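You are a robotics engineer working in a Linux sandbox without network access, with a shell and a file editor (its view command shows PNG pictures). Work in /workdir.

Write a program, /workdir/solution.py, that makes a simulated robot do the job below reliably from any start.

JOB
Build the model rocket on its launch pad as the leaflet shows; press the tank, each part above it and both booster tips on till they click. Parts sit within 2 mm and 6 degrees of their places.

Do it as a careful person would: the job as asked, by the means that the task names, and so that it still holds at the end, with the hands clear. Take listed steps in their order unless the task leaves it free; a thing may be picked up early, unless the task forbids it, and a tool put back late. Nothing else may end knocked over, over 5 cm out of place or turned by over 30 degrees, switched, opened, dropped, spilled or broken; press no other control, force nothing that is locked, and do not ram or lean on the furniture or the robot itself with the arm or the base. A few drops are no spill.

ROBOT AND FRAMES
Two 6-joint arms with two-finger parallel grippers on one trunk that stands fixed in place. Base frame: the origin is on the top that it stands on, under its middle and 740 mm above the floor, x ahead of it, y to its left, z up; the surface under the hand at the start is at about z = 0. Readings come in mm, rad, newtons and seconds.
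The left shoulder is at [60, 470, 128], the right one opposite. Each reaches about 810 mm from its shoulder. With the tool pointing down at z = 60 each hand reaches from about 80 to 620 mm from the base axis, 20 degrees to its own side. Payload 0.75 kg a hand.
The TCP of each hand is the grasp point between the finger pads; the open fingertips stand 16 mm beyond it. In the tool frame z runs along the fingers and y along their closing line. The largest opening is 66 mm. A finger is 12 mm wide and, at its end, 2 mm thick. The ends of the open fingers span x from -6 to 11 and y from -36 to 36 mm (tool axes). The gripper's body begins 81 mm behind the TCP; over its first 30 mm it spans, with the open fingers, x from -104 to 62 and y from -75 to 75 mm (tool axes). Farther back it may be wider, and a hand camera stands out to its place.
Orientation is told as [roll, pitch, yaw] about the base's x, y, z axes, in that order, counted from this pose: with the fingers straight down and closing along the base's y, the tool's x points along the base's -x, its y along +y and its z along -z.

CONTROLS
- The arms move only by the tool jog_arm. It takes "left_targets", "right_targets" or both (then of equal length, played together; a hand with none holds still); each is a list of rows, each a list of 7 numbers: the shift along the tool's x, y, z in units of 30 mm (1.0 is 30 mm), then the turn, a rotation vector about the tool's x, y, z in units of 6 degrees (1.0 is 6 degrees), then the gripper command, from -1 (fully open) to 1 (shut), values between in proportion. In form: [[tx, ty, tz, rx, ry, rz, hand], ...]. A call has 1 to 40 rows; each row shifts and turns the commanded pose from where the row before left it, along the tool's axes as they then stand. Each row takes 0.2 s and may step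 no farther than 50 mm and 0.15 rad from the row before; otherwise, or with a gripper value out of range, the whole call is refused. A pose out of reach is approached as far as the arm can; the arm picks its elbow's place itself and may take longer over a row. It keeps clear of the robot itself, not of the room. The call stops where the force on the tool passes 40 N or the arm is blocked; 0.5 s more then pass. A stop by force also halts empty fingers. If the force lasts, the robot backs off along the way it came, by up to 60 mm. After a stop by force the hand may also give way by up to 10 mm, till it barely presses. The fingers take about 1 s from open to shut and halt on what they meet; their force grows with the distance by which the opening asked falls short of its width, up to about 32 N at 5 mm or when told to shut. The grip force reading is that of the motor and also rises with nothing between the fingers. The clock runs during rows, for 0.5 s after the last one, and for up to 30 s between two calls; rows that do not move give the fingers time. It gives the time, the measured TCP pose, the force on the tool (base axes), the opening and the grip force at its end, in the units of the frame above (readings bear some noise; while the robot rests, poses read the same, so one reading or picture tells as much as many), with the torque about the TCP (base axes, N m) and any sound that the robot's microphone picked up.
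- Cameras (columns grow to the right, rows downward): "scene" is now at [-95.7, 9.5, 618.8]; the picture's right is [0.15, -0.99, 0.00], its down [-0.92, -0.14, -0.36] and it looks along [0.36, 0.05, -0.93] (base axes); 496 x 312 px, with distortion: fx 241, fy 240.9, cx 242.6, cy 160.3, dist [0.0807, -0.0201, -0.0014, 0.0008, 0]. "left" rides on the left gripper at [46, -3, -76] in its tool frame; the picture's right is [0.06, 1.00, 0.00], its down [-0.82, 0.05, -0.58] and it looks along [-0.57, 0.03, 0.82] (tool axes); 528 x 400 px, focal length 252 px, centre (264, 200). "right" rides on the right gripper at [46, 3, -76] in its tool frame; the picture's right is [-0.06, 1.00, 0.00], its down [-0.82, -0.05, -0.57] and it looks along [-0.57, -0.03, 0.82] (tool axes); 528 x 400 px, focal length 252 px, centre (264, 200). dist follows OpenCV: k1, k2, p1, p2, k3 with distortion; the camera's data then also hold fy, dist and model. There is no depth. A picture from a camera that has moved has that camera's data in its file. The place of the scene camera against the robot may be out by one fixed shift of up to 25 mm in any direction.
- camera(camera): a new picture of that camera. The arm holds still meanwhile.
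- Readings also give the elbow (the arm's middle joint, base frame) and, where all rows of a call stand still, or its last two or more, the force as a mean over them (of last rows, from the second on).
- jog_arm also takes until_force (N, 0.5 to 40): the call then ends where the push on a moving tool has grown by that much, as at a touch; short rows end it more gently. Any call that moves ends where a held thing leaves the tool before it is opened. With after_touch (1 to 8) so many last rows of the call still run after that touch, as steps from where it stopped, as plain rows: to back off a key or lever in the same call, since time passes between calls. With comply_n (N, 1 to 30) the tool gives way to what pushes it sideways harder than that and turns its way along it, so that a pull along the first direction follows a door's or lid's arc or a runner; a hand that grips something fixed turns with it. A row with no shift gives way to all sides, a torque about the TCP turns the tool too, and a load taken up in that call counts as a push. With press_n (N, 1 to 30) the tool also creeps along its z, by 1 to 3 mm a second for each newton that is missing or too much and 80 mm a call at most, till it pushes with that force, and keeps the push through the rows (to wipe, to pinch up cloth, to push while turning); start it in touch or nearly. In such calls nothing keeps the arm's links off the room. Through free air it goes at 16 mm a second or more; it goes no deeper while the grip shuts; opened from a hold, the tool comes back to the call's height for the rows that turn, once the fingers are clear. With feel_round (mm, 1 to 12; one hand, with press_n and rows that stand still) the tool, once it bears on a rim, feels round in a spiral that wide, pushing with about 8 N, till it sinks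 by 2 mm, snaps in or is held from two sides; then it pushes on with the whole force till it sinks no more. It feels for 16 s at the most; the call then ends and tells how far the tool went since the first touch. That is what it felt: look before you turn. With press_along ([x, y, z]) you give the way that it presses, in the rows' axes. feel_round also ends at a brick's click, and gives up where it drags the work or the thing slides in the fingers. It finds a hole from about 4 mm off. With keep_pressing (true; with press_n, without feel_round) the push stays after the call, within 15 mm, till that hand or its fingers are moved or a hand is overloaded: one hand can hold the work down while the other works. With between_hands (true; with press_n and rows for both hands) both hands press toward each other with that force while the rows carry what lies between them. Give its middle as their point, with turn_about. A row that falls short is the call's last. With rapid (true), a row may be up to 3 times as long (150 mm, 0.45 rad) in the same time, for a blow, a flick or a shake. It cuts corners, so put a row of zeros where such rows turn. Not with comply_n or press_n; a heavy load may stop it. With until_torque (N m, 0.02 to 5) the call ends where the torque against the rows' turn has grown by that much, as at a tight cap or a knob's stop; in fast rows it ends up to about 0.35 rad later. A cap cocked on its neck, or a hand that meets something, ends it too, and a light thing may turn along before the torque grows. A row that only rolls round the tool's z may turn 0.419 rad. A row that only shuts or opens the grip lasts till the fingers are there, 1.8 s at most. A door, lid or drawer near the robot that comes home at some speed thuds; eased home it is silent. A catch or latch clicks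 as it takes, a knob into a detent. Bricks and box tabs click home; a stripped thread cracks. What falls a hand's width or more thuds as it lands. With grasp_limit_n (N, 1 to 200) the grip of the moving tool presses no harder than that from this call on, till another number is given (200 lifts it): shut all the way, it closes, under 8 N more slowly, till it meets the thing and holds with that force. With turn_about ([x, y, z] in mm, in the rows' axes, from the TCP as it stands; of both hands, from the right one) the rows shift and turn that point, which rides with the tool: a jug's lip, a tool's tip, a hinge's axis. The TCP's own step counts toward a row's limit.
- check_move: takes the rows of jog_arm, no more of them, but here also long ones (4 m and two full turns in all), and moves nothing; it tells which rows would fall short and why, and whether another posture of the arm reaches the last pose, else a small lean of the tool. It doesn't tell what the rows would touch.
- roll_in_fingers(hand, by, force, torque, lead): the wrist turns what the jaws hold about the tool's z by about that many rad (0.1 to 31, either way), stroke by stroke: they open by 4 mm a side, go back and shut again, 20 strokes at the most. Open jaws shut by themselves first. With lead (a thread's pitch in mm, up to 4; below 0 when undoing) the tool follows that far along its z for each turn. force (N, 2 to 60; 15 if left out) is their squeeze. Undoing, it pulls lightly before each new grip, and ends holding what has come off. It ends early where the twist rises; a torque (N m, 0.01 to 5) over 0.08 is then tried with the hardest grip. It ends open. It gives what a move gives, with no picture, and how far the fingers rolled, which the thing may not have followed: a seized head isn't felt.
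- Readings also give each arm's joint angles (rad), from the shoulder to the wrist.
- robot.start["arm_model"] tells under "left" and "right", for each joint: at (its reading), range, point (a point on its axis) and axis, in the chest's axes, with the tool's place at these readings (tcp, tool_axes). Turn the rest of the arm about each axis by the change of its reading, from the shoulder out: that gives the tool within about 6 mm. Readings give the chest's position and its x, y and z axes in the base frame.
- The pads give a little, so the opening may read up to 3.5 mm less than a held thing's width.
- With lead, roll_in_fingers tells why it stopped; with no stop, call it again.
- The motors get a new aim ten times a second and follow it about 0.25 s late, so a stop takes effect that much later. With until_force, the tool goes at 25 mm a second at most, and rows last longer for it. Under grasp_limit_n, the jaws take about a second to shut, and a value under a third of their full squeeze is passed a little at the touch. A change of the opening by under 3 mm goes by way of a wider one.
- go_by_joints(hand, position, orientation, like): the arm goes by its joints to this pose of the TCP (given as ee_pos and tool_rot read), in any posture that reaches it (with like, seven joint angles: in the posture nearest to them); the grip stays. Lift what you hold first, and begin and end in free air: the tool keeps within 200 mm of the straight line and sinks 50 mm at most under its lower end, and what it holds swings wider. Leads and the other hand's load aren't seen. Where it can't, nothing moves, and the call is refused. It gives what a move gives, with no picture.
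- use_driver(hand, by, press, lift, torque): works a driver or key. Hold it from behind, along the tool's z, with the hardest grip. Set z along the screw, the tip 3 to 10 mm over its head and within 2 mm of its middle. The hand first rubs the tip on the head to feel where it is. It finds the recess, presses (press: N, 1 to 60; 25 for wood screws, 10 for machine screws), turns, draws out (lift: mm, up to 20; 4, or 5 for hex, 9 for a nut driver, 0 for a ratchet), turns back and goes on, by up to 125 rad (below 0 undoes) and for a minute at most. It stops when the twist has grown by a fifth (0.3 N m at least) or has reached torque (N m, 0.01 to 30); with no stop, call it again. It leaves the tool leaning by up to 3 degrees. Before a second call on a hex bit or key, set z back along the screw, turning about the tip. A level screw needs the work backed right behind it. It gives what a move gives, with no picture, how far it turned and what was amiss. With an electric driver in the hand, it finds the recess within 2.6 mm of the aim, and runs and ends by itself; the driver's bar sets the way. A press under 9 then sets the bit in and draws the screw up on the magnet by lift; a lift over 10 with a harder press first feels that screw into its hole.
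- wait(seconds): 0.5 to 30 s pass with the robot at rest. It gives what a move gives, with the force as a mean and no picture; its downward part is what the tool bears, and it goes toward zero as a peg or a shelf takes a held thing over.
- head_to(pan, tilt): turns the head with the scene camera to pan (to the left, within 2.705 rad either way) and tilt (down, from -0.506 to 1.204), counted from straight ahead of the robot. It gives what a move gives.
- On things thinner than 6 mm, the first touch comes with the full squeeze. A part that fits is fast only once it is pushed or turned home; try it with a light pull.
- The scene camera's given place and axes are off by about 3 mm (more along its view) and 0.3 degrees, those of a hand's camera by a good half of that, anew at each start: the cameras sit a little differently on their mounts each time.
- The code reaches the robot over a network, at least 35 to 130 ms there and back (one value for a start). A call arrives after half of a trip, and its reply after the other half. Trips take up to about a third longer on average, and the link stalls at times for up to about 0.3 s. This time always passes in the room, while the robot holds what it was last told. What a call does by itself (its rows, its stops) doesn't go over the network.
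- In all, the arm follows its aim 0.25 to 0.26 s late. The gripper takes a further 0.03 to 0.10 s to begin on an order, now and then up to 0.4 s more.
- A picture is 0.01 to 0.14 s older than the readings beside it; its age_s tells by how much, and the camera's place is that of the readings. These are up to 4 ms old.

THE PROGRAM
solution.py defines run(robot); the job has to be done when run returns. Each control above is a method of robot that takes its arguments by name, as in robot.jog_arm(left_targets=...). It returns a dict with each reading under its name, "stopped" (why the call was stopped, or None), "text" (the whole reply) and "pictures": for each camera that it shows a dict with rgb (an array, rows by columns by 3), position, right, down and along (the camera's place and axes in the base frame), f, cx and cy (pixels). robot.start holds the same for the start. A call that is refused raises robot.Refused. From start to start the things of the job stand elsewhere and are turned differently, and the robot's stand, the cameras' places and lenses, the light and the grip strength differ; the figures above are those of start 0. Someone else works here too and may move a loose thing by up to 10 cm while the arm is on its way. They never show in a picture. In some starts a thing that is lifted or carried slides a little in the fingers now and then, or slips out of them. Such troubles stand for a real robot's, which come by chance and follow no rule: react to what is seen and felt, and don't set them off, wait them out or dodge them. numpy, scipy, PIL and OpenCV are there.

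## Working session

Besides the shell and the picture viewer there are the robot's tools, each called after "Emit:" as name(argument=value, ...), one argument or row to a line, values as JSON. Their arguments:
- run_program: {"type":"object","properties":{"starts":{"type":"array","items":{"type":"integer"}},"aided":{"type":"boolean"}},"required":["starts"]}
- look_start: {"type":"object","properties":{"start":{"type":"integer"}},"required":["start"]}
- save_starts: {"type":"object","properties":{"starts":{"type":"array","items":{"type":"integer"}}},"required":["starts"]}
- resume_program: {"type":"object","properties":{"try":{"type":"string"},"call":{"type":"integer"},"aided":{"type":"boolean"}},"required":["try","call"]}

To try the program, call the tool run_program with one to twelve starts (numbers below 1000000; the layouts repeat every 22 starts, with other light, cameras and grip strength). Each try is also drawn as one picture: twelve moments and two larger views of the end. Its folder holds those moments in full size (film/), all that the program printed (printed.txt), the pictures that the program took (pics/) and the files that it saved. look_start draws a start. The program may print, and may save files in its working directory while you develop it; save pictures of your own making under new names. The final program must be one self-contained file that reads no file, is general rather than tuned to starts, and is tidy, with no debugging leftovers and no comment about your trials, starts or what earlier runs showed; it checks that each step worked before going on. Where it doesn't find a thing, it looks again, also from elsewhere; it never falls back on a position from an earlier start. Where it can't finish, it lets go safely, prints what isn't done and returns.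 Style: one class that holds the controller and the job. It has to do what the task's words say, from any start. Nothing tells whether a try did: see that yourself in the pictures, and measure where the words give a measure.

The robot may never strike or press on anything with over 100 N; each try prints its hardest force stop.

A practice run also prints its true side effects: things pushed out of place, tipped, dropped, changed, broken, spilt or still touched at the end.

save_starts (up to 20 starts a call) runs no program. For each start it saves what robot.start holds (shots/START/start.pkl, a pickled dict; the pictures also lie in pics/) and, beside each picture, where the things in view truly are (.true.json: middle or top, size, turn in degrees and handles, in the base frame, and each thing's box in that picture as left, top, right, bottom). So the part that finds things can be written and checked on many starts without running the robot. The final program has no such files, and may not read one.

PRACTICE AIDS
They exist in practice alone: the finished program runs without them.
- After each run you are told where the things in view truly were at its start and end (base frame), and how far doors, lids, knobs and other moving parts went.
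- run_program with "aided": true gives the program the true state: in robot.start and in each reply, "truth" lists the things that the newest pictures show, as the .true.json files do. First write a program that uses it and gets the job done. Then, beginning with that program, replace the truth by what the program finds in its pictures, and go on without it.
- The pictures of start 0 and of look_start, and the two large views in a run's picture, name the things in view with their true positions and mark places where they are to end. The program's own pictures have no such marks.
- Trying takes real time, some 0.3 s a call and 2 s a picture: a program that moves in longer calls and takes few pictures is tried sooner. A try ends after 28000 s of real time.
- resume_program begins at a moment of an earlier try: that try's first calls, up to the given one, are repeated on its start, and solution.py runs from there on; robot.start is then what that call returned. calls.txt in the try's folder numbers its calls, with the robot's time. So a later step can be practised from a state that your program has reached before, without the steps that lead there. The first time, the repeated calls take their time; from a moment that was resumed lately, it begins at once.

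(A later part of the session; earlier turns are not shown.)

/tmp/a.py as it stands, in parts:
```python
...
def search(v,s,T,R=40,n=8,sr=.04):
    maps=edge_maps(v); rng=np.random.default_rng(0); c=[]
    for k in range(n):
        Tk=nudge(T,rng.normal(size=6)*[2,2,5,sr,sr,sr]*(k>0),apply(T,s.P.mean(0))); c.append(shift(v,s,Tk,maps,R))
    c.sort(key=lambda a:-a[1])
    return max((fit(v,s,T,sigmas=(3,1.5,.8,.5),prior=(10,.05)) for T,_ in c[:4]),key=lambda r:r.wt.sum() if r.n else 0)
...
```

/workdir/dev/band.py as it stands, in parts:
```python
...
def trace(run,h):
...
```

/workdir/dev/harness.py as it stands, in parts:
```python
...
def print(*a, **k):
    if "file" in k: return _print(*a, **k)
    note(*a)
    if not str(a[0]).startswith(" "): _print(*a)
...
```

```bash
cd /workdir/dev; python show.py 021_start47 155 158 171 184 -z; sed -n 1,140p ../src/b_shapes.py
```

```text
# ------------------------------------------------------------------------------------ shapes
# A shape has edge samples (points, tangents), samples of round walls whose outline depends on
# the view, solids that hide edges (cones, hulls), and coloured convex patches.

SAMPLE_SPACING = 2.4
RING = 40.6                              # from the tank's axis to that of a booster


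def new_shape():
    return Record(points=[], tangents=[], walls=[], cones=[], hulls=[], patches=[])


def planes(points):
    return np.unique(ConvexHull(points).equations.round(5), axis=0)


def rectangle(a, b, z):
    return [(a, b, z), (-a, b, z), (-a, -b, z), (a, -b, z)]


def circle(radius, z, count, x=0.0, y=0.0):
    angles = (np.arange(count) + 0.5) * 2 * np.pi / count
    return np.c_[x + radius * np.cos(angles), y + radius * np.sin(angles), np.full(count, z)]


def add_edges(shape, corners, closed=False):
    corners = np.array(corners, float)
    for start, end in zip(corners, np.roll(corners, -1, 0) if closed else corners[1:]):
        count = int(np.ceil(length(end - start) / SAMPLE_SPACING))
        shape.points += list(np.linspace(start, end, count + 2)[1:-1])
        shape.tangents += [end - start] * count


def add_circles(shape, circles, x=0.0):
    for radius, z in circles:
        points = circle(radius, z, int(np.clip(2 * np.pi * radius / SAMPLE_SPACING, 20, 100)), x)
        shape.points += list(points)
        shape.tangents += list(np.cross(UP, points - (x, 0, z)))


def add_lathe(shape, profile, colour=None, x=0.0, bore=0.0, smooth=False):
    """Adds a solid of revolution from (radius, height) pairs; its corners show unless smooth."""
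    for (r0, z0), (r1, z1) in zip(profile, profile[1:]):
        if z1 > z0:
            shape.cones.append((x, 0, r0, z0, r1, z1, bore))
            slope = (r1 - r0) / (z1 - z0)
            heights = np.arange(z0 + 0.5, z1, 0.8)
            shape.walls += [(x, 0, r0 + slope * (z - z0), z, slope) for z in heights]
    add_circles(shape, profile[:1] if smooth else profile, x)
    if colour:
        shape.patches.append((colour, np.vstack([circle(r, z, 16, x) for r, z in profile])))


def add_block(shape, corners, colour=None):
    shape.hulls.append(planes(corners))
    if colour:
        shape.patches.append((colour, np.array(corners, float)))


def add_peg(shape, colour, radius, foot, shoulder, top):
    add_lathe(shape, [(radius, foot), (radius, shoulder), (radius - 1.35, top)], colour)


def add_key(shape, colour, foot, shoulder, top):
    levels = [rectangle(11, 7.1, foot), rectangle(11, 7.1, shoulder), rectangle(9.05, 5.15, top)]
    add_block(shape, sum(levels, []), colour)
    for level in levels:
        add_edges(shape, level, closed=True)
    for upright_edge in zip(levels[0], levels[1]):
        add_edges(shape, upright_edge)


def finished(shape):
    for field, width in (("points", 3), ("tangents", 3), ("walls", 5), ("cones", 7)):
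        setattr(shape, field, np.array(getattr(shape, field), float).reshape(-1, width))
    shape.tangents /= np.linalg.norm(shape.tangents, axis=1, keepdims=True)
    shape.corners = np.vstack([points for _, points in shape.patches])
    shape.solids = [planes(points) for _, points in shape.patches]
    shape.middle = (shape.corners.min(0) + shape.corners.max(0)) / 2
    shape.radius = np.linalg.norm(shape.corners - shape.middle, axis=1).max()
    shape.height = shape.corners[:, 2].max()
    return shape


def joined(members):
    """One shape from (shape, upright frame) pairs."""
    whole = new_shape()
    for shape, frame in members:
        turn, offset = frame[:3, :3], frame[:3, 3]
        whole.points += list(apply(frame, shape.points))
        whole.tangents += list(shape.tangents @ turn.T)
        for field, heights in (("walls", [3]), ("cones", [3, 5])):
            rows = getattr(shape, field).copy()
            rows[:, :2] = rows[:, :2] @ turn[:2, :2].T + offset[:2]
            rows[:, heights] += offset[2]
            getattr(whole, field).extend(rows)
        whole.hulls += [hull @ inverse(frame) for hull in shape.hulls]
        whole.patches += [(colour, apply(frame, points)) for colour, points in shape.patches]
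    return finished(whole)


def pad_shape():
    shape = new_shape()
    add_lathe(shape, [(72, 0), (72, 11.2), (68.1, 15.8)], "black")
    add_key(shape, "black", 15.8, 32.4, 35.2)
    return finished(shape)


def tail_shape():
    shape = new_shape()
    add_lathe(shape, [(26, 0), (26, 60)], "grey", smooth=True)
    rim = [point for point in circle(26, 60, 64) if abs(point[0] * point[1]) < 328]
    shape.points += rim
    shape.tangents += list(np.cross(UP, rim))
    add_key(shape, "grey", 60, 69.5, 71.8)
    half = [(25.85, 2.82), (21.95, 2.82), (21.95, 5.35), (16.55, 5.35)]
    slot = [(x, y, 60) for x, y in half] + [(x, -y, 60) for x, y in half[::-1]]
    mouth = [slot[0], (25.85, 2.82, 6), (25.85, -2.82, 6), slot[-1]]
    for quarter in range(4):
        for outline in (slot, mouth):
            add_edges(shape, apply(upright(yaw=(45 + 90 * quarter) * DEG), outline))
    return finished(shape)


def tank_shape():
    shape = new_shape()
    add_lathe(shape, [(26, 0), (26, 57.8)], "white")
    add_circles(shape, [(26, 44.2), (26, 50)])
    shape.patches.append(("red", np.vstack([circle(25, z, 6) for z in (44, 50)])))
    add_peg(shape, "white", 11.6, 57.8, 65.7, 67)
    for x in (RING, -RING):
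        add_lathe(shape, [(14.5, 9.3), (14.5, 23.3)], "white", x, bore=11.4)
        add_circles(shape, [(11.6, 9.3), (11.3, 23.3)], x)
    return finished(shape)


def stage_shape(colour, profile, peg_radius, socket):
    shape = new_shape()
    add_circles(shape, [(socket, 0)])
    add_lathe(shape, profile, colour)
```

View /workdir/pics/show.png

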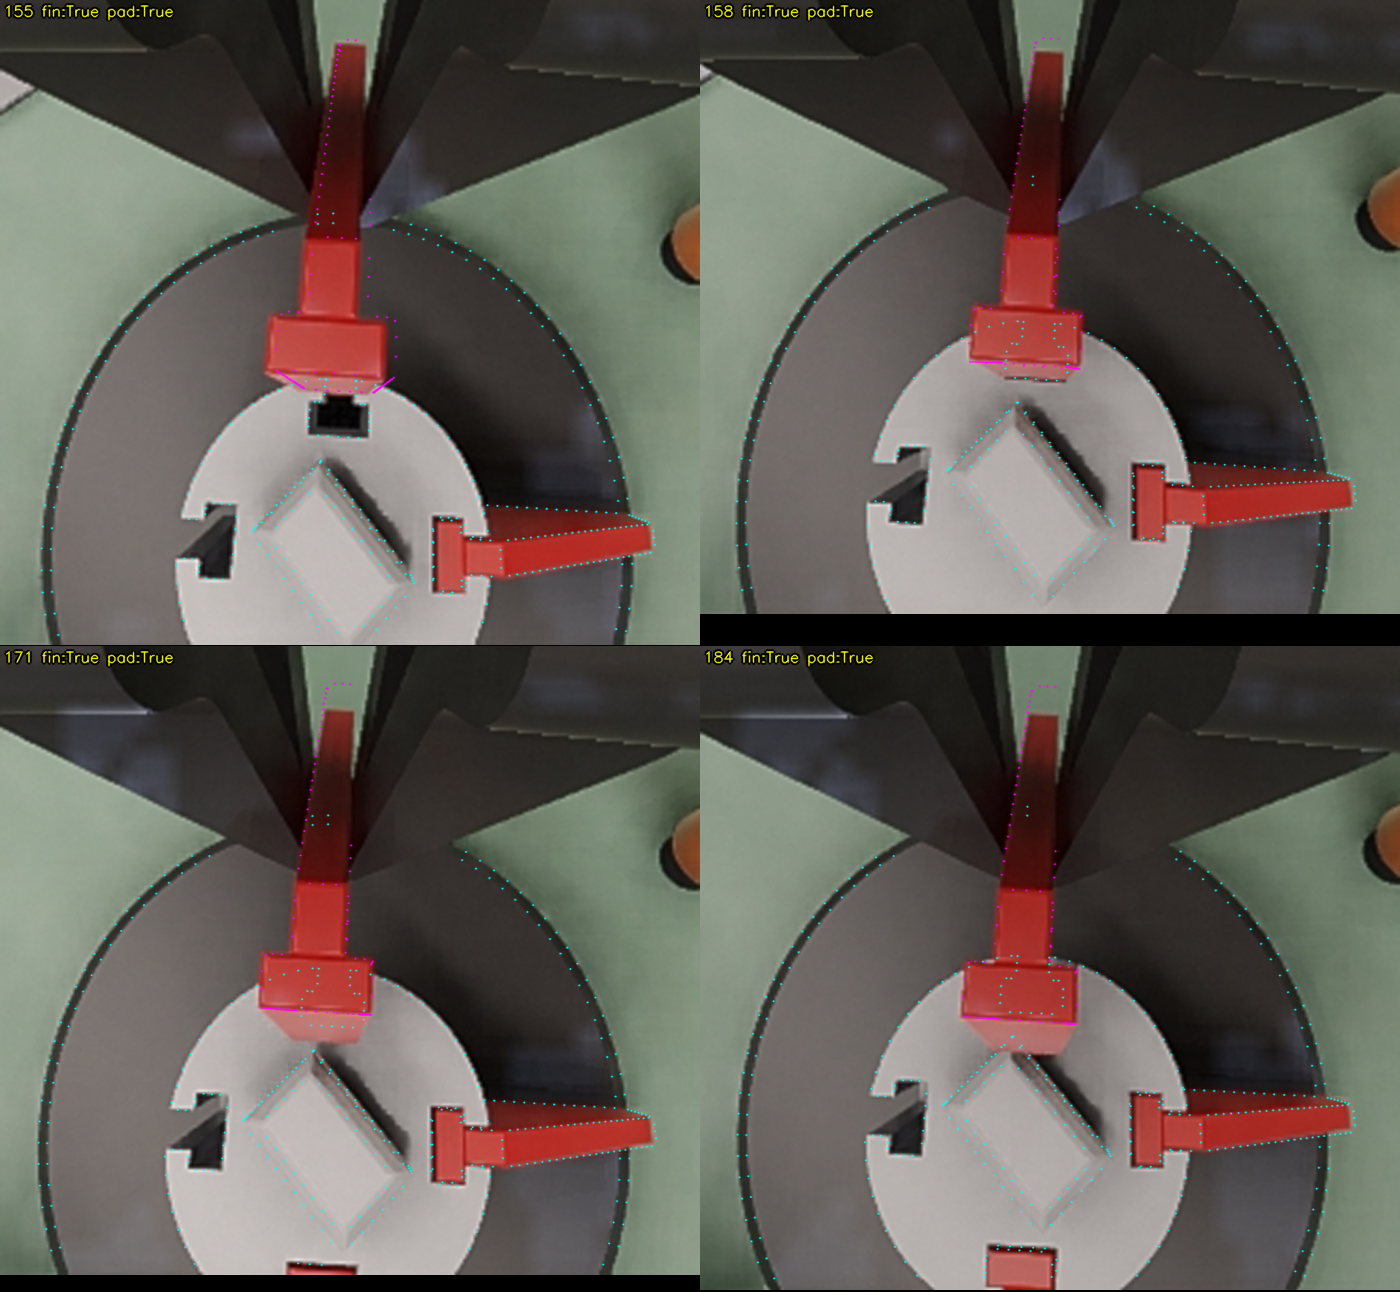

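```bash
cd /workdir; cat src/c_vision.py; sed -n 140,249p src/b_shapes.py; cat dev/t_fin.py dev/util.py
```

```text
# ------------------------------------------------------------------------------------ vision

def camera_frame(picture):
    axes = np.c_[picture["right"], picture["down"], picture["along"]]
    return pose(Rotation.from_matrix(axes).as_matrix(), picture["position"])


def make_view(picture, frame):
    """A picture with its camera's frame; `blockers` lists what hides things as (shape, frame, margin)."""
    return Record(image=cv2.GaussianBlur(picture["rgb"].astype(np.float32), (0, 0), 0.6), frame=frame,
                  focal=np.array([picture["f"], picture.get("fy", picture["f"])]),
                  centre=np.array([picture["cx"], picture["cy"]]) - 0.5,
                  distortion=picture.get("dist"), blockers=[], colours=None, edges=None)


def project(view, points):
    """Pixels of points in the base frame; what lies behind the camera falls far outside."""
    local = (points - view.frame[:3, 3]) @ view.frame[:3, :3]
    flat = np.where(local[..., 2:] > 10, local[..., :2] / np.maximum(local[..., 2:], 10), 9.0)
    if view.distortion is not None:
        k1, k2, p1, p2, k3 = view.distortion
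        x, y = flat[..., :1], flat[..., 1:]
        square = np.minimum(x * x + y * y, 3.0)
        flat = (flat * (1 + square * (k1 + square * (k2 + square * k3)) + 2 * (p1 * y + p2 * x))
                + square * np.array([p2, p1]))
    return flat * view.focal + view.centre


def in_picture(view, pixels, margin=3):
    height, width = view.image.shape[:2]
    return ((pixels > margin) & (pixels < np.array([width, height]) - 1 - margin)).all(-1)


def hidden_by(shape, points, eye, margin=-0.25):
    """Which of the points the shape, grown by a margin, hides from the eye (all in its frame)."""
    rays = eye - points
    hidden = np.zeros(len(points), bool)
    if len(shape.cones):
        cx, cy, r0, z0, r1, z1, bore = shape.cones.T[:, None, :]
        x, y, z = points[:, :1] - cx, points[:, 1:2] - cy, points[:, 2:]
        dx, dy, dz = rays[:, :1], rays[:, 1:2], rays[:, 2:] + 1e-9
        ends = (z0 - max(margin, -0.05) - z) / dz, (z1 + max(margin, -0.05) - z) / dz
        first, last = np.maximum(np.minimum(*ends), 0), np.minimum(np.maximum(*ends), 1)

        def radius(t):
            return np.hypot(x + t * dx, y + t * dy)

        run, slope = dx * dx + dy * dy + 1e-9, (r1 - r0) / (z1 - z0)
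        nearest, gain = -(x * dx + y * dy) / run, slope * dz
        deepest = nearest + gain * radius(nearest) / np.sqrt(run * np.maximum(run - gain ** 2, 1e-9))
        deepest = np.clip(deepest, first, last)
        inside = radius(deepest) < r0 + slope * (z + deepest * dz - z0) + margin
        off_bore = np.maximum(radius(first), radius(last)) > bore - margin * (bore > 0)
        hidden |= ((last > first) & inside & off_bore).any(1)
    for hull in shape.hulls:
        approach = rays @ hull[:, :3].T + 1e-12
        t = (margin - points @ hull[:, :3].T - hull[:, 3]) / approach
        hidden |= np.where(approach < 0, t, 0).max(1).clip(0) < np.where(approach > 0, t, 1).min(1).clip(None, 1)
    return hidden


def unblocked(view, points):
    """Which of the points (base frame) lie in the picture with no blocker in front of them."""
    free = in_picture(view, project(view, points))
    for shape, frame, margin in view.blockers:
        back = inverse(frame)
        free[free] = ~hidden_by(shape, apply(back, points[free]), apply(back, view.frame[:3, 3]), margin)
    return free


def visible_edges(view, shape, frame):
    """The edge and outline samples that the view shows, and their tangents, in the shape's frame."""
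    eye = apply(inverse(frame), view.frame[:3, 3])
    centres, (radii, heights, slopes) = shape.walls[:, :2], shape.walls[:, 2:].T
    toward = eye[:2] - centres
    cosine = (radii + slopes * (eye[2] - heights)) / (np.hypot(*toward.T) + 1e-9)
    points, tangents, seen = [shape.points], [shape.tangents], np.abs(cosine) < 1
    for side in (1, -1) if seen.any() else ():
        angles = np.arctan2(toward[seen, 1], toward[seen, 0]) + side * np.arccos(cosine[seen])
        outward = np.c_[np.cos(angles), np.sin(angles)]
        outline = np.c_[centres[seen] + outward * radii[seen, None], heights[seen]]
        walked = np.cumsum(np.linalg.norm(np.diff(outline, axis=0, prepend=outline[:1]), axis=1))
        spaced = np.unique(walked // SAMPLE_SPACING, return_index=True)[1]
        along = np.cross(np.c_[outward, -slopes[seen]], eye - outline)[spaced]
        points.append(outline[spaced])
        tangents.append(along / np.linalg.norm(along, axis=1, keepdims=True))
    points, tangents = np.vstack(points), np.vstack(tangents)
    shown = unblocked(view, apply(frame, points))
    shown[shown] = ~hidden_by(shape, points[shown], eye)
    return points[shown], tangents[shown]


def edge_normals(view, points, tangents):
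    """Pixels of edge samples (base frame) and the edges' normals in the picture."""
    pixels = project(view, points)
    along = project(view, points + 0.01 * tangents) - pixels
    return pixels, along[:, ::-1] * (1, -1) / (np.linalg.norm(along, axis=1, keepdims=True) + 1e-12)


def edge_maps(view):
    """How clearly each pixel has an edge across each of eight directions: a coarse and a fine stack."""
    if view.edges is None:
        across, down = (cv2.Sobel(view.image, -1, *order) / 8 for order in ((1, 0), (0, 1)))
        xx, xy, yy = (np.einsum("ijk,ijk->ij", a, b) for a, b in ((across, across), (across, down), (down, down)))
        clarity, heading = (xx + yy) / (xx + yy + 16), np.arctan2(2 * xy, xx - yy)
        layers = [clarity * (0.5 + 0.5 * np.cos(heading - index * np.pi / 4)) ** 6 for index in range(8)]
        view.edges = [np.array([cv2.GaussianBlur(layer, (0, 0), blur) - cv2.blur(layer, (25, 25)) for layer in layers])
                      for blur in (2.5, 1.0)]
    return view.edges


def scatter_search(view, shape, frame, covariance):
    """Tries the shape at many frames scattered by the covariance and gives the one that suits best."""
    points, tangents = visible_edges(view, shape, frame)
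    if len(points) < 12:
        return frame
    turn, stride = frame[:3, :3], len(points) // 130 + 1
    normals = edge_normals(view, apply(frame, points[::stride]), tangents[::stride] @ turn.T)[1]
    layers = np.round(np.arctan2(normals[:, 1], normals[:, 0]) * 8 / np.pi).astype(int) % 8
    coarse, fine = edge_maps(view)
    spread, chance, best = np.linalg.cholesky(covariance), np.random.default_rng(0), np.zeros((1, 6))
    for count, scale, maps in ((2000, 1.4, coarse), (800, 0.35, coarse), (800, 0.15, fine)):
        draws = np.resize(best, (count, 6)) + scale * chance.standard_normal((count, 6))
        twists = draws @ spread.T
        placed = Rotation.from_rotvec(twists[:, 3:]).as_matrix() @ turn @ points[::stride].T
        pixels = project(view, placed.transpose(0, 2, 1) + (frame[:3, 3] + twists[:, :3])[:, None])
        columns, rows = np.clip(pixels + 0.5, 0, np.array(maps.shape[:0:-1]) - 1).astype(int).T
        scores = maps[layers[:, None], rows, columns].mean(0) - 0.0005 * (draws ** 2).sum(1)
        best = draws[np.argsort(-scores)[:20]]
    return nudge(frame, spread @ best[0])


def edges_across(view, pixels, normals, reach):
    """Offsets and weights of the strongest picture edges along each normal."""
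    steps = np.arange(-reach - 1, reach + 1.01, 0.5)
    profile = 0
    for aside in (-1, 0, 1):
        grid = (pixels + aside * normals[:, ::-1] * (-1, 1))[:, None] + steps[:, None] * normals[:, None]
        profile = profile + cv2.remap(view.image, grid.astype(np.float32), None, cv2.INTER_CUBIC,
                                      borderMode=cv2.BORDER_REPLICATE) / 3
    contrast = np.linalg.norm(profile[:, 2:] - profile[:, :-2], axis=2)
    before, here, after = contrast[:, :-2], contrast[:, 1:-1], contrast[:, 2:]
    strongest = cv2.dilate(contrast, np.ones((1, 11), np.uint8))[:, 1:-1] + 1e-6
    weights = ((here > before) & (here >= after)) * here ** 2 / (here ** 2 + 36) * (here / strongest) ** 2
    offsets = steps[2:-2] + 0.25 * (before - after) / np.minimum(before - 2 * here + after, -1e-6)
    best = np.argsort(-weights, 1)[:, :5]
    return np.take_along_axis(offsets, best, 1), np.take_along_axis(weights, best, 1)


def fit_edges(view, shape, start, expected, covariance, blurs=(4, 2, 1, 0.5)):
    """Moves a shape from `start` till its edges lie on those of the picture.

    `expected` and `covariance` are the prior. The result has the frame, the share of edges that
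    matched (score), and the picture's own information matrix and pull about the frame's origin.
    """
    frame, prior = start, np.linalg.inv(covariance)
    for blur in blurs:
        points, tangents = visible_edges(view, shape, frame)
        if len(points) < 12:
            return Record(frame=frame, score=0.0, matched=0.0)
        placed = apply(frame, points)
        pixels, normals = edge_normals(view, placed, tangents @ frame[:3, :3].T)
        offsets, strengths = edges_across(view, pixels, normals, np.ceil(2.5 * blur + 1))
        local = apply(inverse(view.frame), placed)
        slopes = np.c_[normals, -(normals * local[:, :2]).sum(1) / local[:, 2]] * view.focal[0] / local[:, 2:]
        slopes = slopes @ view.frame[:3, :3].T
        jacobian = np.c_[slopes, np.cross(placed - frame[:3, 3], slopes)]
        for _ in range(5):
            gaps = offsets - ((project(view, apply(frame, points)) - pixels) * normals).sum(1)[:, None]
            shares = strengths * np.exp(-0.5 * (gaps / blur) ** 2)
            total = shares.sum(1)
            weights = total / (total + 0.1)
            weighted = jacobian.T * weights / (2 * blur) ** 2
            information, pull = weighted @ jacobian, weighted @ ((shares * gaps).sum(1) / (total + 1e-9))
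            step = np.linalg.solve(information + prior, pull + prior @ twist_between(frame, expected))
            frame = nudge(frame, step)
    return Record(frame=frame, expected=expected, score=weights.mean(), matched=weights.sum(),
                  information=information, pull=pull - information @ step)


def best_fit(view, shape, expected, covariance):
    """The better of the fits from the expected frame and from the best of a scattered search."""
    scattered = scatter_search(view, shape, expected, covariance)
    fits = [fit_edges(view, shape, expected, expected, covariance),
            fit_edges(view, shape, scattered, expected, covariance, (2, 1, 0.5))]
    return max(fits, key=lambda fit: fit.score)


    add_lathe(shape, profile, colour)
    top = profile[-1][1]
    add_peg(shape, colour, peg_radius, top, top + 7.8, top + 9)
    return finished(shape)


def cone_shape(colour, radius, skirt, height, socket):
    """A dome on a short skirt; its outline is sampled finely, as views from above need that."""
    shape = new_shape()
    rise = np.linspace(0, 0.999, 240)
    radii, heights = radius * np.sqrt(1 - rise ** 2), skirt + rise * (height - skirt)
    add_lathe(shape, [(radius, 0), *zip(radii[::34], heights[::34])], colour, smooth=True)
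    shape.walls = [wall for wall in shape.walls if wall[3] < skirt]
    shape.walls += [(0, 0, *wall) for wall in zip(radii, heights, np.gradient(radii, heights))]
    add_circles(shape, [(radius, skirt), (socket, 0)])
    return finished(shape)


def booster_shape():
    shape = new_shape()
    add_lathe(shape, [(8.5, 0), (6, 9.6)], "black", smooth=True)
    add_lathe(shape, [(8.2, 9.6), (10.8, 13), (10.8, 70.3)], "orange")
    add_lathe(shape, [(13.5, 70.3), (13.5, 87.7)], "orange")
    add_peg(shape, "orange", 6.85, 87.7, 94.5, 96)
    return finished(shape)


def fin_shape():
    """The origin lies under the back of the bar, and x runs along the blade."""
    shape = new_shape()
    bar = [[(inset, 5 - inset, z), (inset, inset - 5, z), (4.6 - inset, inset - 5, z),
            (4.6 - inset, 5 - inset, z)] for inset, z in ((0, 54), (0, 2), (1.3, 0))]
    add_block(shape, sum(bar, []), "red")
    for level in bar:
        add_edges(shape, [level[3], *level[:3]])
    for upright_edge in zip(bar[0], bar[1]):
        add_edges(shape, upright_edge)
    faces = [[(4.6, 2 * y, 54), (4.6, y, 54), (11.1, y, 54), (49.9, y, 17.8), (49.9, y, 2), (4.6, y, 2)]
             for y in (2.5, -2.5)]
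    soles = [[(48.6, y, 0), (4.6, y, 0)] for y in (1.2, -1.2)]
    add_block(shape, faces[0][1:] + faces[1][1:] + soles[0] + soles[1], "red")
    for outline in faces + soles + list(zip(faces[0][2:4], faces[1][2:4])):
        add_edges(shape, outline)
    return finished(shape)


def rack_shape():
    shape = new_shape()
    add_block(shape, rectangle(35, 92, 0) + rectangle(35, 92, 5), "grey")
    add_edges(shape, rectangle(35, 92, 5), closed=True)
    return finished(shape)


def stand_shape():
    shape = new_shape()
    add_block(shape, rectangle(60, 28, 0) + rectangle(60, 28, 5), "grey")
    for x in (30, -30):
        add_lathe(shape, [(15, 5), (15, 35)], "grey", x)
    return finished(shape)


def leaflet_shape():
    """The origin lies under the middle of the front edge, and x runs to the back."""
    shape = new_shape()
    add_block(shape, [(x, y, z) for x, z in ((0, 0), (96.5, 265), (193, 0)) for y in (210, -210)], "white")
    return finished(shape)


def leaflet_foot_shape():
    """The leaflet's lowest strip with the table round it, by which it is found."""
    shape = new_shape()
    add_block(shape, [(x, y, z) for x in (-25, 18) for y in (245, -245) for z in (-1, 0)], "table")
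    add_block(shape, [(x, y, z) for x, z in ((0, 0), (18, 0), (9, 25)) for y in (210, -210)], "pale")
    return finished(shape)


def finger_corners(opening, side):
    """Corners of a finger's cross-sections from its end to its root, in the tool frame."""
    sections = (((0.5, 10.5), (0, 2.5), 14), ((-21, 21), (4, 24), -40),
                ((-23, 30), (2.5, 29), -48), ((-25, 32), (2.5, 35), -78))
    return [np.array([(x, side * (opening / 2 + y), z) for x in xs for y in ys]) for xs, ys, z in sections]


def fingers_shape(opening):
    shape = new_shape()
    for side in (1, -1):
        sections = finger_corners(opening, side)
        for pair in zip(sections, sections[1:]):
            add_block(shape, np.vstack(pair), "black")
    return finished(shape)


SHAPES = {
    "pad": pad_shape(),
    "tail": tail_shape(),
    "fin": fin_shape(),
    "tank": tank_shape(),
    "booster": booster_shape(),
    "tip": cone_shape("white", 13.5, 8.5, 30, 7.5),
    "adapter": stage_shape("black", [(26, 0), (26, 10), (19, 22)], 11.1, 12.3),
    "upper stage": stage_shape("blue", [(19, 0), (19, 40)], 9, 11.8),
    "nose": cone_shape("red", 19, 10.5, 48, 9.7),
    "rack": rack_shape(),
    "stand": stand_shape(),
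    "leaflet": leaflet_shape(),
}
LEAFLET_FOOT = leaflet_foot_shape()
RACK_PLACES = [shift((-24.5, y, 5)) for y in (-69, -23, 23, 69)]


from util import *
rocket=joined([(SHAPES['pad'],np.eye(4)),(SHAPES['tail'],upright(z=16))])
seat=PARTS['fin'].seats[0]
def gap(turn,lean,off=(0,0,0),hold=(17,0,33),opening=5,up=0):
    G=pose(rot(UP*turn*DEG)@rot((0,-lean*DEG,0))@TOOL_DOWN,hold)@shift(-PINCH-np.array(off))
    h=hand_balls(opening); h[:,:3]=apply(shift(UP*up)@seat@G,h[:,:3]); return shape_distance(rocket,np.eye(4),h)
for hold in ((17,0,33),(22,0,31),(24,0,30),(26,0,28)):
    print(hold,[(t,l,round(gap(t,l,hold=hold),1),round(gap(t,l,(0,0,-4),hold=hold),1)) for t in (0,180) for l in (-30,-20,-10,0,10,20,30,40,50) if gap(t,l,hold=hold)>-2])
import sys,pickle,json,glob,time
exec(''.join(open(f).read() for f in sorted(glob.glob('/workdir/src/[a-f]_*.py'))))
np.set_printoptions(suppress=True,linewidth=200,precision=2)
KIND={'launch pad':'pad','tail section':'tail','fin':'fin','fuel tank':'tank','booster':'booster','booster tip':'tip','stage adapter':'adapter','upper stage':'upper stage','nose cone':'nose','fin rack':'rack','booster stand':'stand','leaflet':'leaflet'}
def true_frame(t):
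    T=upright(*t['centre'][:2],t['foot_top_z'][0],t['yaw']*DEG); k=KIND[t['name']]
    return T@shift((-25,0,0)) if k=='fin' else T@upright(yaw=90*DEG)@shift((-96.5,0,0)) if k=='leaflet' else T@upright(yaw=90*DEG) if k=='rack' else T
def shot(n):
    s=pickle.load(open(f'/workdir/shots/{n}/start.pkl','rb')); out={}
    for f in sorted(glob.glob(f'/workdir/shots/{n}/pics/*.true.json')):
        for t in json.load(open(f))['things']: out[(t['name'],tuple(t['centre']))]=t
    return s,[(KIND[t['name']],true_frame(t)) for t in out.values()]
def draw(v,items,z=4,pad=15,box=None,flip=True):
    U=[project(v,apply(T,visible_edges(v,s,T)[0])) for s,T in items]; A=np.vstack(U)
    if box is None: box=(*np.maximum(A.min(0)-pad,0).astype(int),*(A.max(0)+pad).astype(int)) if len(A) else (0,0,528,400)
    im=cv2.resize(v.image[box[1]:box[3],box[0]:box[2],::-1].clip(0,255).astype(np.uint8),None,fx=z,fy=z,interpolation=cv2.INTER_CUBIC)
    for k,us in enumerate(U):
        for u in us: cv2.circle(im,tuple(np.round(((u-box[:2]+.5)*z-.5)*8).astype(int)),7,[(255,0,255),(255,255,0),(0,255,255)][k%3],-1,cv2.LINE_AA,3)
    return np.ascontiguousarray(im[::-1,::-1]) if flip else im
def tile(ims,out,cols=4,size=450,labels=None):
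    t=[]; H=max(int(size*i.shape[0]/max(i.shape[:2]))+1 for i in ims)
    for k,im in enumerate(ims):
        f=size/max(im.shape[:2]); im=cv2.resize(im,None,fx=f,fy=f,interpolation=cv2.INTER_AREA)[:H,:size]
        b=np.zeros((H,size,3),np.uint8); b[:im.shape[0],:im.shape[1]]=im
        if labels: cv2.putText(b,str(labels[k]),(3,16),0,0.5,(0,0,0),3,cv2.LINE_AA); cv2.putText(b,str(labels[k]),(3,16),0,0.5,(0,255,255),1,cv2.LINE_AA)
        t.append(b)
    while len(t)%cols: t.append(0*t[0])
    cv2.imwrite(out,np.vstack([np.hstack(t[j:j+cols]) for j in range(0,len(t),cols)]))
```

```bash
cd /workdir; for r in 70 53 45 56 59; do echo "=== $r"; grep -E "grip fin|slide fin|Setback|plan fin" runs/021_start$r/trace.txt | cut -c1-170 | grep -B3 -A2 -E "False" | head -40; done
```

```text
=== 70
[155 t213] plan fin left cost 0.6 at [ 25. 214.   5.] lean -10  0.3s
[171 t232]   grip fin True w 4.1 hold [-0.4 -0.  -2.8] axis [9.7 0.3] chg [ 0.7 -0.  -1. ] [ 0.2  0.5 -0.2] 0.86/71/0.83 0.86/70/0.83
[174 t235]   grip fin True w 4.1 hold [-1.3 -0.2 -4.3] axis [12.6 -0. ] chg [-2.7  0.3 -0.5] [-0.5 -2.9  0.8] 0.79/65/0.83 0.86/73/1.00
[182 t244]  slide fin False 53.1
[186 t247]   grip fin True w 4.1 hold [-1.9 -0.1 -4.8] axis [13.   0.2] chg [-0.9 -0.3 -0.4] [ 0.4 -0.4 -0.6] 0.84/70/1.00 0.84/70/1.00
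[193 t254]  slide fin False 53.3
[197 t257]   grip fin True w 4.1 hold [-2.6 -0.1 -5.2] axis [13.4  0.2] chg [-0.9 -0.  -0.2] [ 0.  -0.4  0.1] 0.83/68/1.00 0.84/69/1.00
[206 t266]  slide fin False 53.0
[210 t269]   grip fin True w 4.1 hold [-3.   0.  -5.4] axis [13.7  0.2] chg [-0.6  0.  -0.1] [ 0.  -0.3 -0.3] 0.86/68/1.00 0.86/68/1.00
[219 t279]  slide fin False 52.7
[223 t282]   grip fin True w 4.1 hold [-3.  -0.1 -5.6] axis [13.8  0.2] chg [-0.1  0.1 -0.2] [-0.1 -0.1  0.4] 0.84/68/1.00 0.83/68/1.00
[233 t292]  slide fin False 52.9
[237 t295]   grip fin True w 4.1 hold [-3.3 -0.  -5.6] axis [13.9  0.1] chg [-0.3  0.   0.1] [-0.  -0.1 -0.2] 0.83/67/1.00 0.87/69/0.80
[248 t306]  slide fin False 52.2
[251 t308]   grip fin True w 4.1 hold [-1.1 -0.1 -2.9] axis [ 6.  -0.3] chg [6.9 0.4 0.1] [-0.5  8.1  0.6] 0.79/64/0.94 0.87/66/0.86
[262 t327] Setback: the fin does not go on.
=== 53
[66 t101] plan fin left cost 0.6 at [113. 211.   5.] lean -10  1.6s
[82 t121]   grip fin True w 4.0 hold [-0.3 -2.4 -0.3] axis [9.6 0. ] chg [ 0.6 -2.5 -0.7] [0.3 0.5 0. ] 0.86/74/0.92 0.86/73/0.92
[85 t124]   grip fin True w 4.0 hold [-1.4 -2.3 -0.8] axis [12.1 -0.3] chg [-2.6  0.3  0.4] [-0.3 -2.5  0.2] 0.88/76/1.00 0.88/75/1.00
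[93 t133]  slide fin False 53.0
[97 t136]   grip fin True w 4.0 hold [-1.5 -2.2 -0.7] axis [12.1 -0.1] chg [-0.1 -0.2  0.1] [ 0.2 -0.1 -0.4] 0.87/76/1.00 0.88/74/1.00
[106 t145]  slide fin False 52.8
[110 t148]   grip fin True w 4.0 hold [-0.6 -2.3  0.4] axis [9.4 0.3] chg [ 2.5 -0.3  0.1] [0.4 2.8 0.1] 0.84/72/0.92 0.87/76/1.00
[121 t161]  slide fin True 0.9
[129 t172] plan fin left cost 0.7 at [100. 171.   5.] lean -10  1.1s
[145 t196]   grip fin True w 3.9 hold [-0.8 -2.5 -1.8] axis [11.8  0.3] chg [-2.  -0.1 -0.2] [ 0.1 -2.1  0.3] 0.86/71/1.00 0.86/70/1.00
[148 t199]   grip fin True w 3.9 hold [-0.7 -2.5 -2.2] axis [11.9  0.4] chg [ 0.  -0.1 -0.3] [ 0.1 -0.1  0. ] 0.80/66/0.88 0.85/70/1.00
[156 t208]  slide fin False 53.4
[160 t211]   grip fin True w 3.9 hold [-0.7 -2.6 -2.5] axis [11.9  0.4] chg [ 0.  -0.1 -0.3] [ 0.1 -0.   0.1] 0.86/70/1.00 0.86/70/1.00
[171 t222]  slide fin False 53.8
[175 t225]   grip fin True w 3.9 hold [-0.8 -2.6 -2.4] axis [12.   0.4] chg [-0.1  0.   0.1] [-0. -0.  0.] 0.86/70/1.00 0.86/69/1.00
[184 t235]  slide fin False 53.6
[188 t237]   grip fin True w 3.9 hold [-0.9 -2.6 -2.3] axis [12.   0.5] chg [-0.2 -0.1  0.1] [ 0.1 -0.1 -0.1] 0.86/70/1.00 0.86/70/1.00
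[195 t245]  slide fin False 53.5
[199 t248]   grip fin True w 3.9 hold [-1.  -2.6 -2.4] axis [12.1  0.4] chg [-0.  -0.  -0.1] [-0.  -0.1 -0. ] 0.87/70/1.00 0.88/71/1.00
[212 t262]  slide fin True 1.3
=== 45
[153 t210] plan fin left cost 0.8 at [119. 235.   5.] lean -10  0.5s
[169 t230]   grip fin True w 4.1 hold [-0.7 -0.5 -2.4] axis [10. -0.] chg [ 1.1  0.1 -0.7] [-0.1  0.1  0.2] 0.89/75/0.90 0.89/75/0.90
[172 t234]   grip fin True w 4.1 hold [-1.7 -0.7 -3.5] axis [12.8  0.2] chg [-2.8 -0.3 -0.2] [ 0.2 -2.9  0.2] 0.79/67/0.91 0.84/73/1.00
[179 t242]  slide fin False 53.3
[183 t244]   grip fin True w 4.1 hold [-1.7 -0.7 -3.7] axis [12.8  0.3] chg [-0.   0.  -0.2] [-0.  -0.   0.2] 0.86/78/1.00 0.86/76/1.00
[192 t256]  slide fin True 1.6
=== 56
[143 t201] plan fin left cost 0.7 at [114. 217.   5.] lean 0  0.2s
[159 t220]   grip fin True w 3.7 hold [-0.3  0.5 -2.1] axis [10.2  0.9] chg [ 1.2 -0.7 -0.2] [0.7 0.3 0.1] 0.78/67/0.89 0.77/65/1.00
[162 t222]   grip fin True w 3.7 hold [-1.2  1.2 -2.3] axis [12.1 -0.3] chg [-2.   1.   0.4] [-1.  -1.8 -0.9] 0.84/70/1.00 0.84/71/1.00
[173 t234]  slide fin False 53.2
[177 t237]   grip fin True w 3.7 hold [-0.8  0.8 -1.4] axis [ 9.8 -0.1] chg [ 1.8 -0.1  0.2] [0.  2.3 1. ] 0.80/67/0.83 0.85/70/1.00
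[188 t249]  slide fin True 2.2
=== 59
[109 t162] plan fin left cost 0.4 at [  6. 157.   5.] lean 0  0.7s
[125 t185]   grip fin True w 3.6 hold [-0.  -0.4 -2.4] axis [9.9 0.2] chg [ 0.2  0.1 -0.9] [ 0.2  0.1 -0.6] 0.82/66/0.80 0.82/67/0.80
[128 t188]   grip fin True w 3.6 hold [-1.  -0.7 -3. ] axis [12.2  0.2] chg [-2.4  0.1  0.1] [-0.2 -2.4  0.9] 0.75/62/0.80 0.86/72/1.00
[137 t198]  slide fin False 52.9
[141 t201]   grip fin True w 3.6 hold [-1.1 -0.6 -3. ] axis [12.2  0.2] chg [-0.1  0.   0. ] [-0. -0. -0.] 0.86/71/1.00 0.86/71/1.00
[151 t213]  slide fin True 2.3
```

```bash
cd /workdir; cat > dev/t_leanstat.py <<'E'
import glob,re,collections
st=collections.defaultdict(lambda:[0,0])
for f in sorted(glob.glob('/workdir/runs/0[12][1457]_*/trace.txt')):
    if '011_' in f: continue
    first=None; tried=False; kind=None
    for l in open(f):
        if '] plan ' in l: first=None; tried=False
        m=re.search(r'grip (.+?) True .* axis \[ *(\S+) ',l)
        if m and first is None: first=round(float(m.group(2))/10)*10; kind=m.group(1)
        m=re.search(r' (slide|click) (.+?) (True|False)',l)
        if m and not tried and first is not None:
            tried=True; st[(kind,-first)][m.group(3)=='False']+=1
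for k in sorted(st): print(k,st[k])
E
python dev/t_leanstat.py
```

```text
('adapter', -10) [1, 0]
('adapter', 0) [28, 0]
('adapter', 10) [9, 0]
('adapter', 20) [2, 0]
('booster', -30) [1, 0]
('booster', -20) [2, 0]
('booster', -10) [7, 0]
('booster', 0) [26, 12]
('booster', 10) [29, 2]
('booster', 20) [12, 0]
('booster', 30) [1, 1]
('fin', -30) [2, 0]
('fin', -20) [4, 0]
('fin', -10) [119, 12]
('fin', 0) [46, 2]
('fin', 10) [2, 0]
('fin', 20) [3, 1]
('nose', -20) [1, 0]
('nose', -10) [2, 0]
('nose', 0) [10, 0]
('nose', 10) [24, 0]
('nose', 20) [3, 0]
('tail', 0) [42, 0]
('tail', 10) [6, 0]
('tank', -20) [1, 0]
('tank', -10) [2, 0]
('tank', 0) [37, 0]
('tank', 10) [2, 0]
('tip', -20) [9, 0]
('tip', -10) [7, 1]
('tip', 0) [40, 0]
('tip', 10) [21, 0]
('tip', 20) [1, 0]
('tip', 30) [3, 0]
('upper stage', -20) [2, 0]
('upper stage', -10) [4, 0]
('upper stage', 0) [15, 0]
('upper stage', 10) [14, 0]
('upper stage', 20) [5, 0]
```

```bash
cd /workdir; sed -i 's/0\[12\]\[1457\]_/0[12][17]_/' dev/t_leanstat.py; python dev/t_leanstat.py | grep -E "booster|fin"; grep -B12 "slide booster False" runs/021_*/trace.txt | cut -c1-190 | head -80
```

```text
('booster', -30) [1, 0]
('booster', -20) [1, 0]
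('booster', -10) [2, 0]
('booster', 0) [12, 12]
('booster', 10) [15, 1]
('booster', 20) [9, 0]
('booster', 30) [1, 1]
('fin', -30) [2, 0]
('fin', -20) [3, 0]
('fin', -10) [42, 11]
('fin', 0) [37, 1]
('fin', 10) [1, 0]
('fin', 20) [1, 0]
runs/021_start45/trace.txt-[336 t458]   locate l pad True [155.8  15.5  71.6] tilt 0 az -0 yaw -91 moved 0.4 inn [-1.3  0.2 -3.2  0.   0.3 -0.1] 0.78/224/0.96 best 0.78 0.3s
runs/021_start45/trace.txt-[338 t463]   settle 1.5 1 [0.2 0.  0.6] bias [ 0.  1. -0. -1.  0.  1.]
runs/021_start45/trace.txt-[339 t463]   grip booster True w 25.8 hold [ 0.9 -0.4 -0.9] axis [-10.1  -0.3] chg [0.2 0.  0.1] [-0.   0.1  0. ] 0.79/124/0.58 0.79/125/0.58
runs/021_start45/trace.txt-[339 t463]   locate l pad True [155.9  15.5  71.6] tilt 0 az -0 yaw -91 moved 0.1 inn [ 0.3  0.1  0.6  0.2 -0.2 -0. ] 0.74/166/1.00 best 0.74 0.3s
runs/021_start45/trace.txt-[339 t463]  enter booster [0. 0. 0.]
runs/021_start45/trace.txt-[344 t469]   settle 0.8 5 [ 0.7  0.5 -1.2] bias [-1.  2. -8. -1.  3.  0.]
runs/021_start45/trace.txt-[345 t470]   ins booster 0 [-0.9 -2.1 72.4] [-0.4  0.   0. ] [2.7, -7.7, 2.6]
runs/021_start45/trace.txt-[346 t471]   ins booster 0 [-0.6 -0.1 70.3] [ 0.1 -0.1  0. ] [2.9, -11.8, 3.0]
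runs/021_start45/trace.txt-[347 t472]   ins booster 0 [-0.7 -0.2 69.7] [-0.1 -0.1 -0.1] [3.0, -15.7, 2.2]
runs/021_start45/trace.txt-[348 t473]   ins booster 0 [-1.7 -0.6 68.7] [-0.2  0.1  0. ] [0.1, -2.1, 3.2]
runs/021_start45/trace.txt-[349 t474]   ins booster 6 [-1.8  1.1 67.2] [ 0.3  0.2 -0. ] [0.8, -2.3, 2.3]
runs/021_start45/trace.txt-[350 t475]   ins booster 0 [-1.7  0.8 66.1] [ 0.2  0.2 -0. ] [0.2, -2.4, 4.2]
runs/021_start45/trace.txt:[350 t475]  slide booster False 66.1
```

```bash
cd /workdir/dev; python show.py 021_start53 82 85 97 110 145 148 -z; nproc
```

```text
2
```

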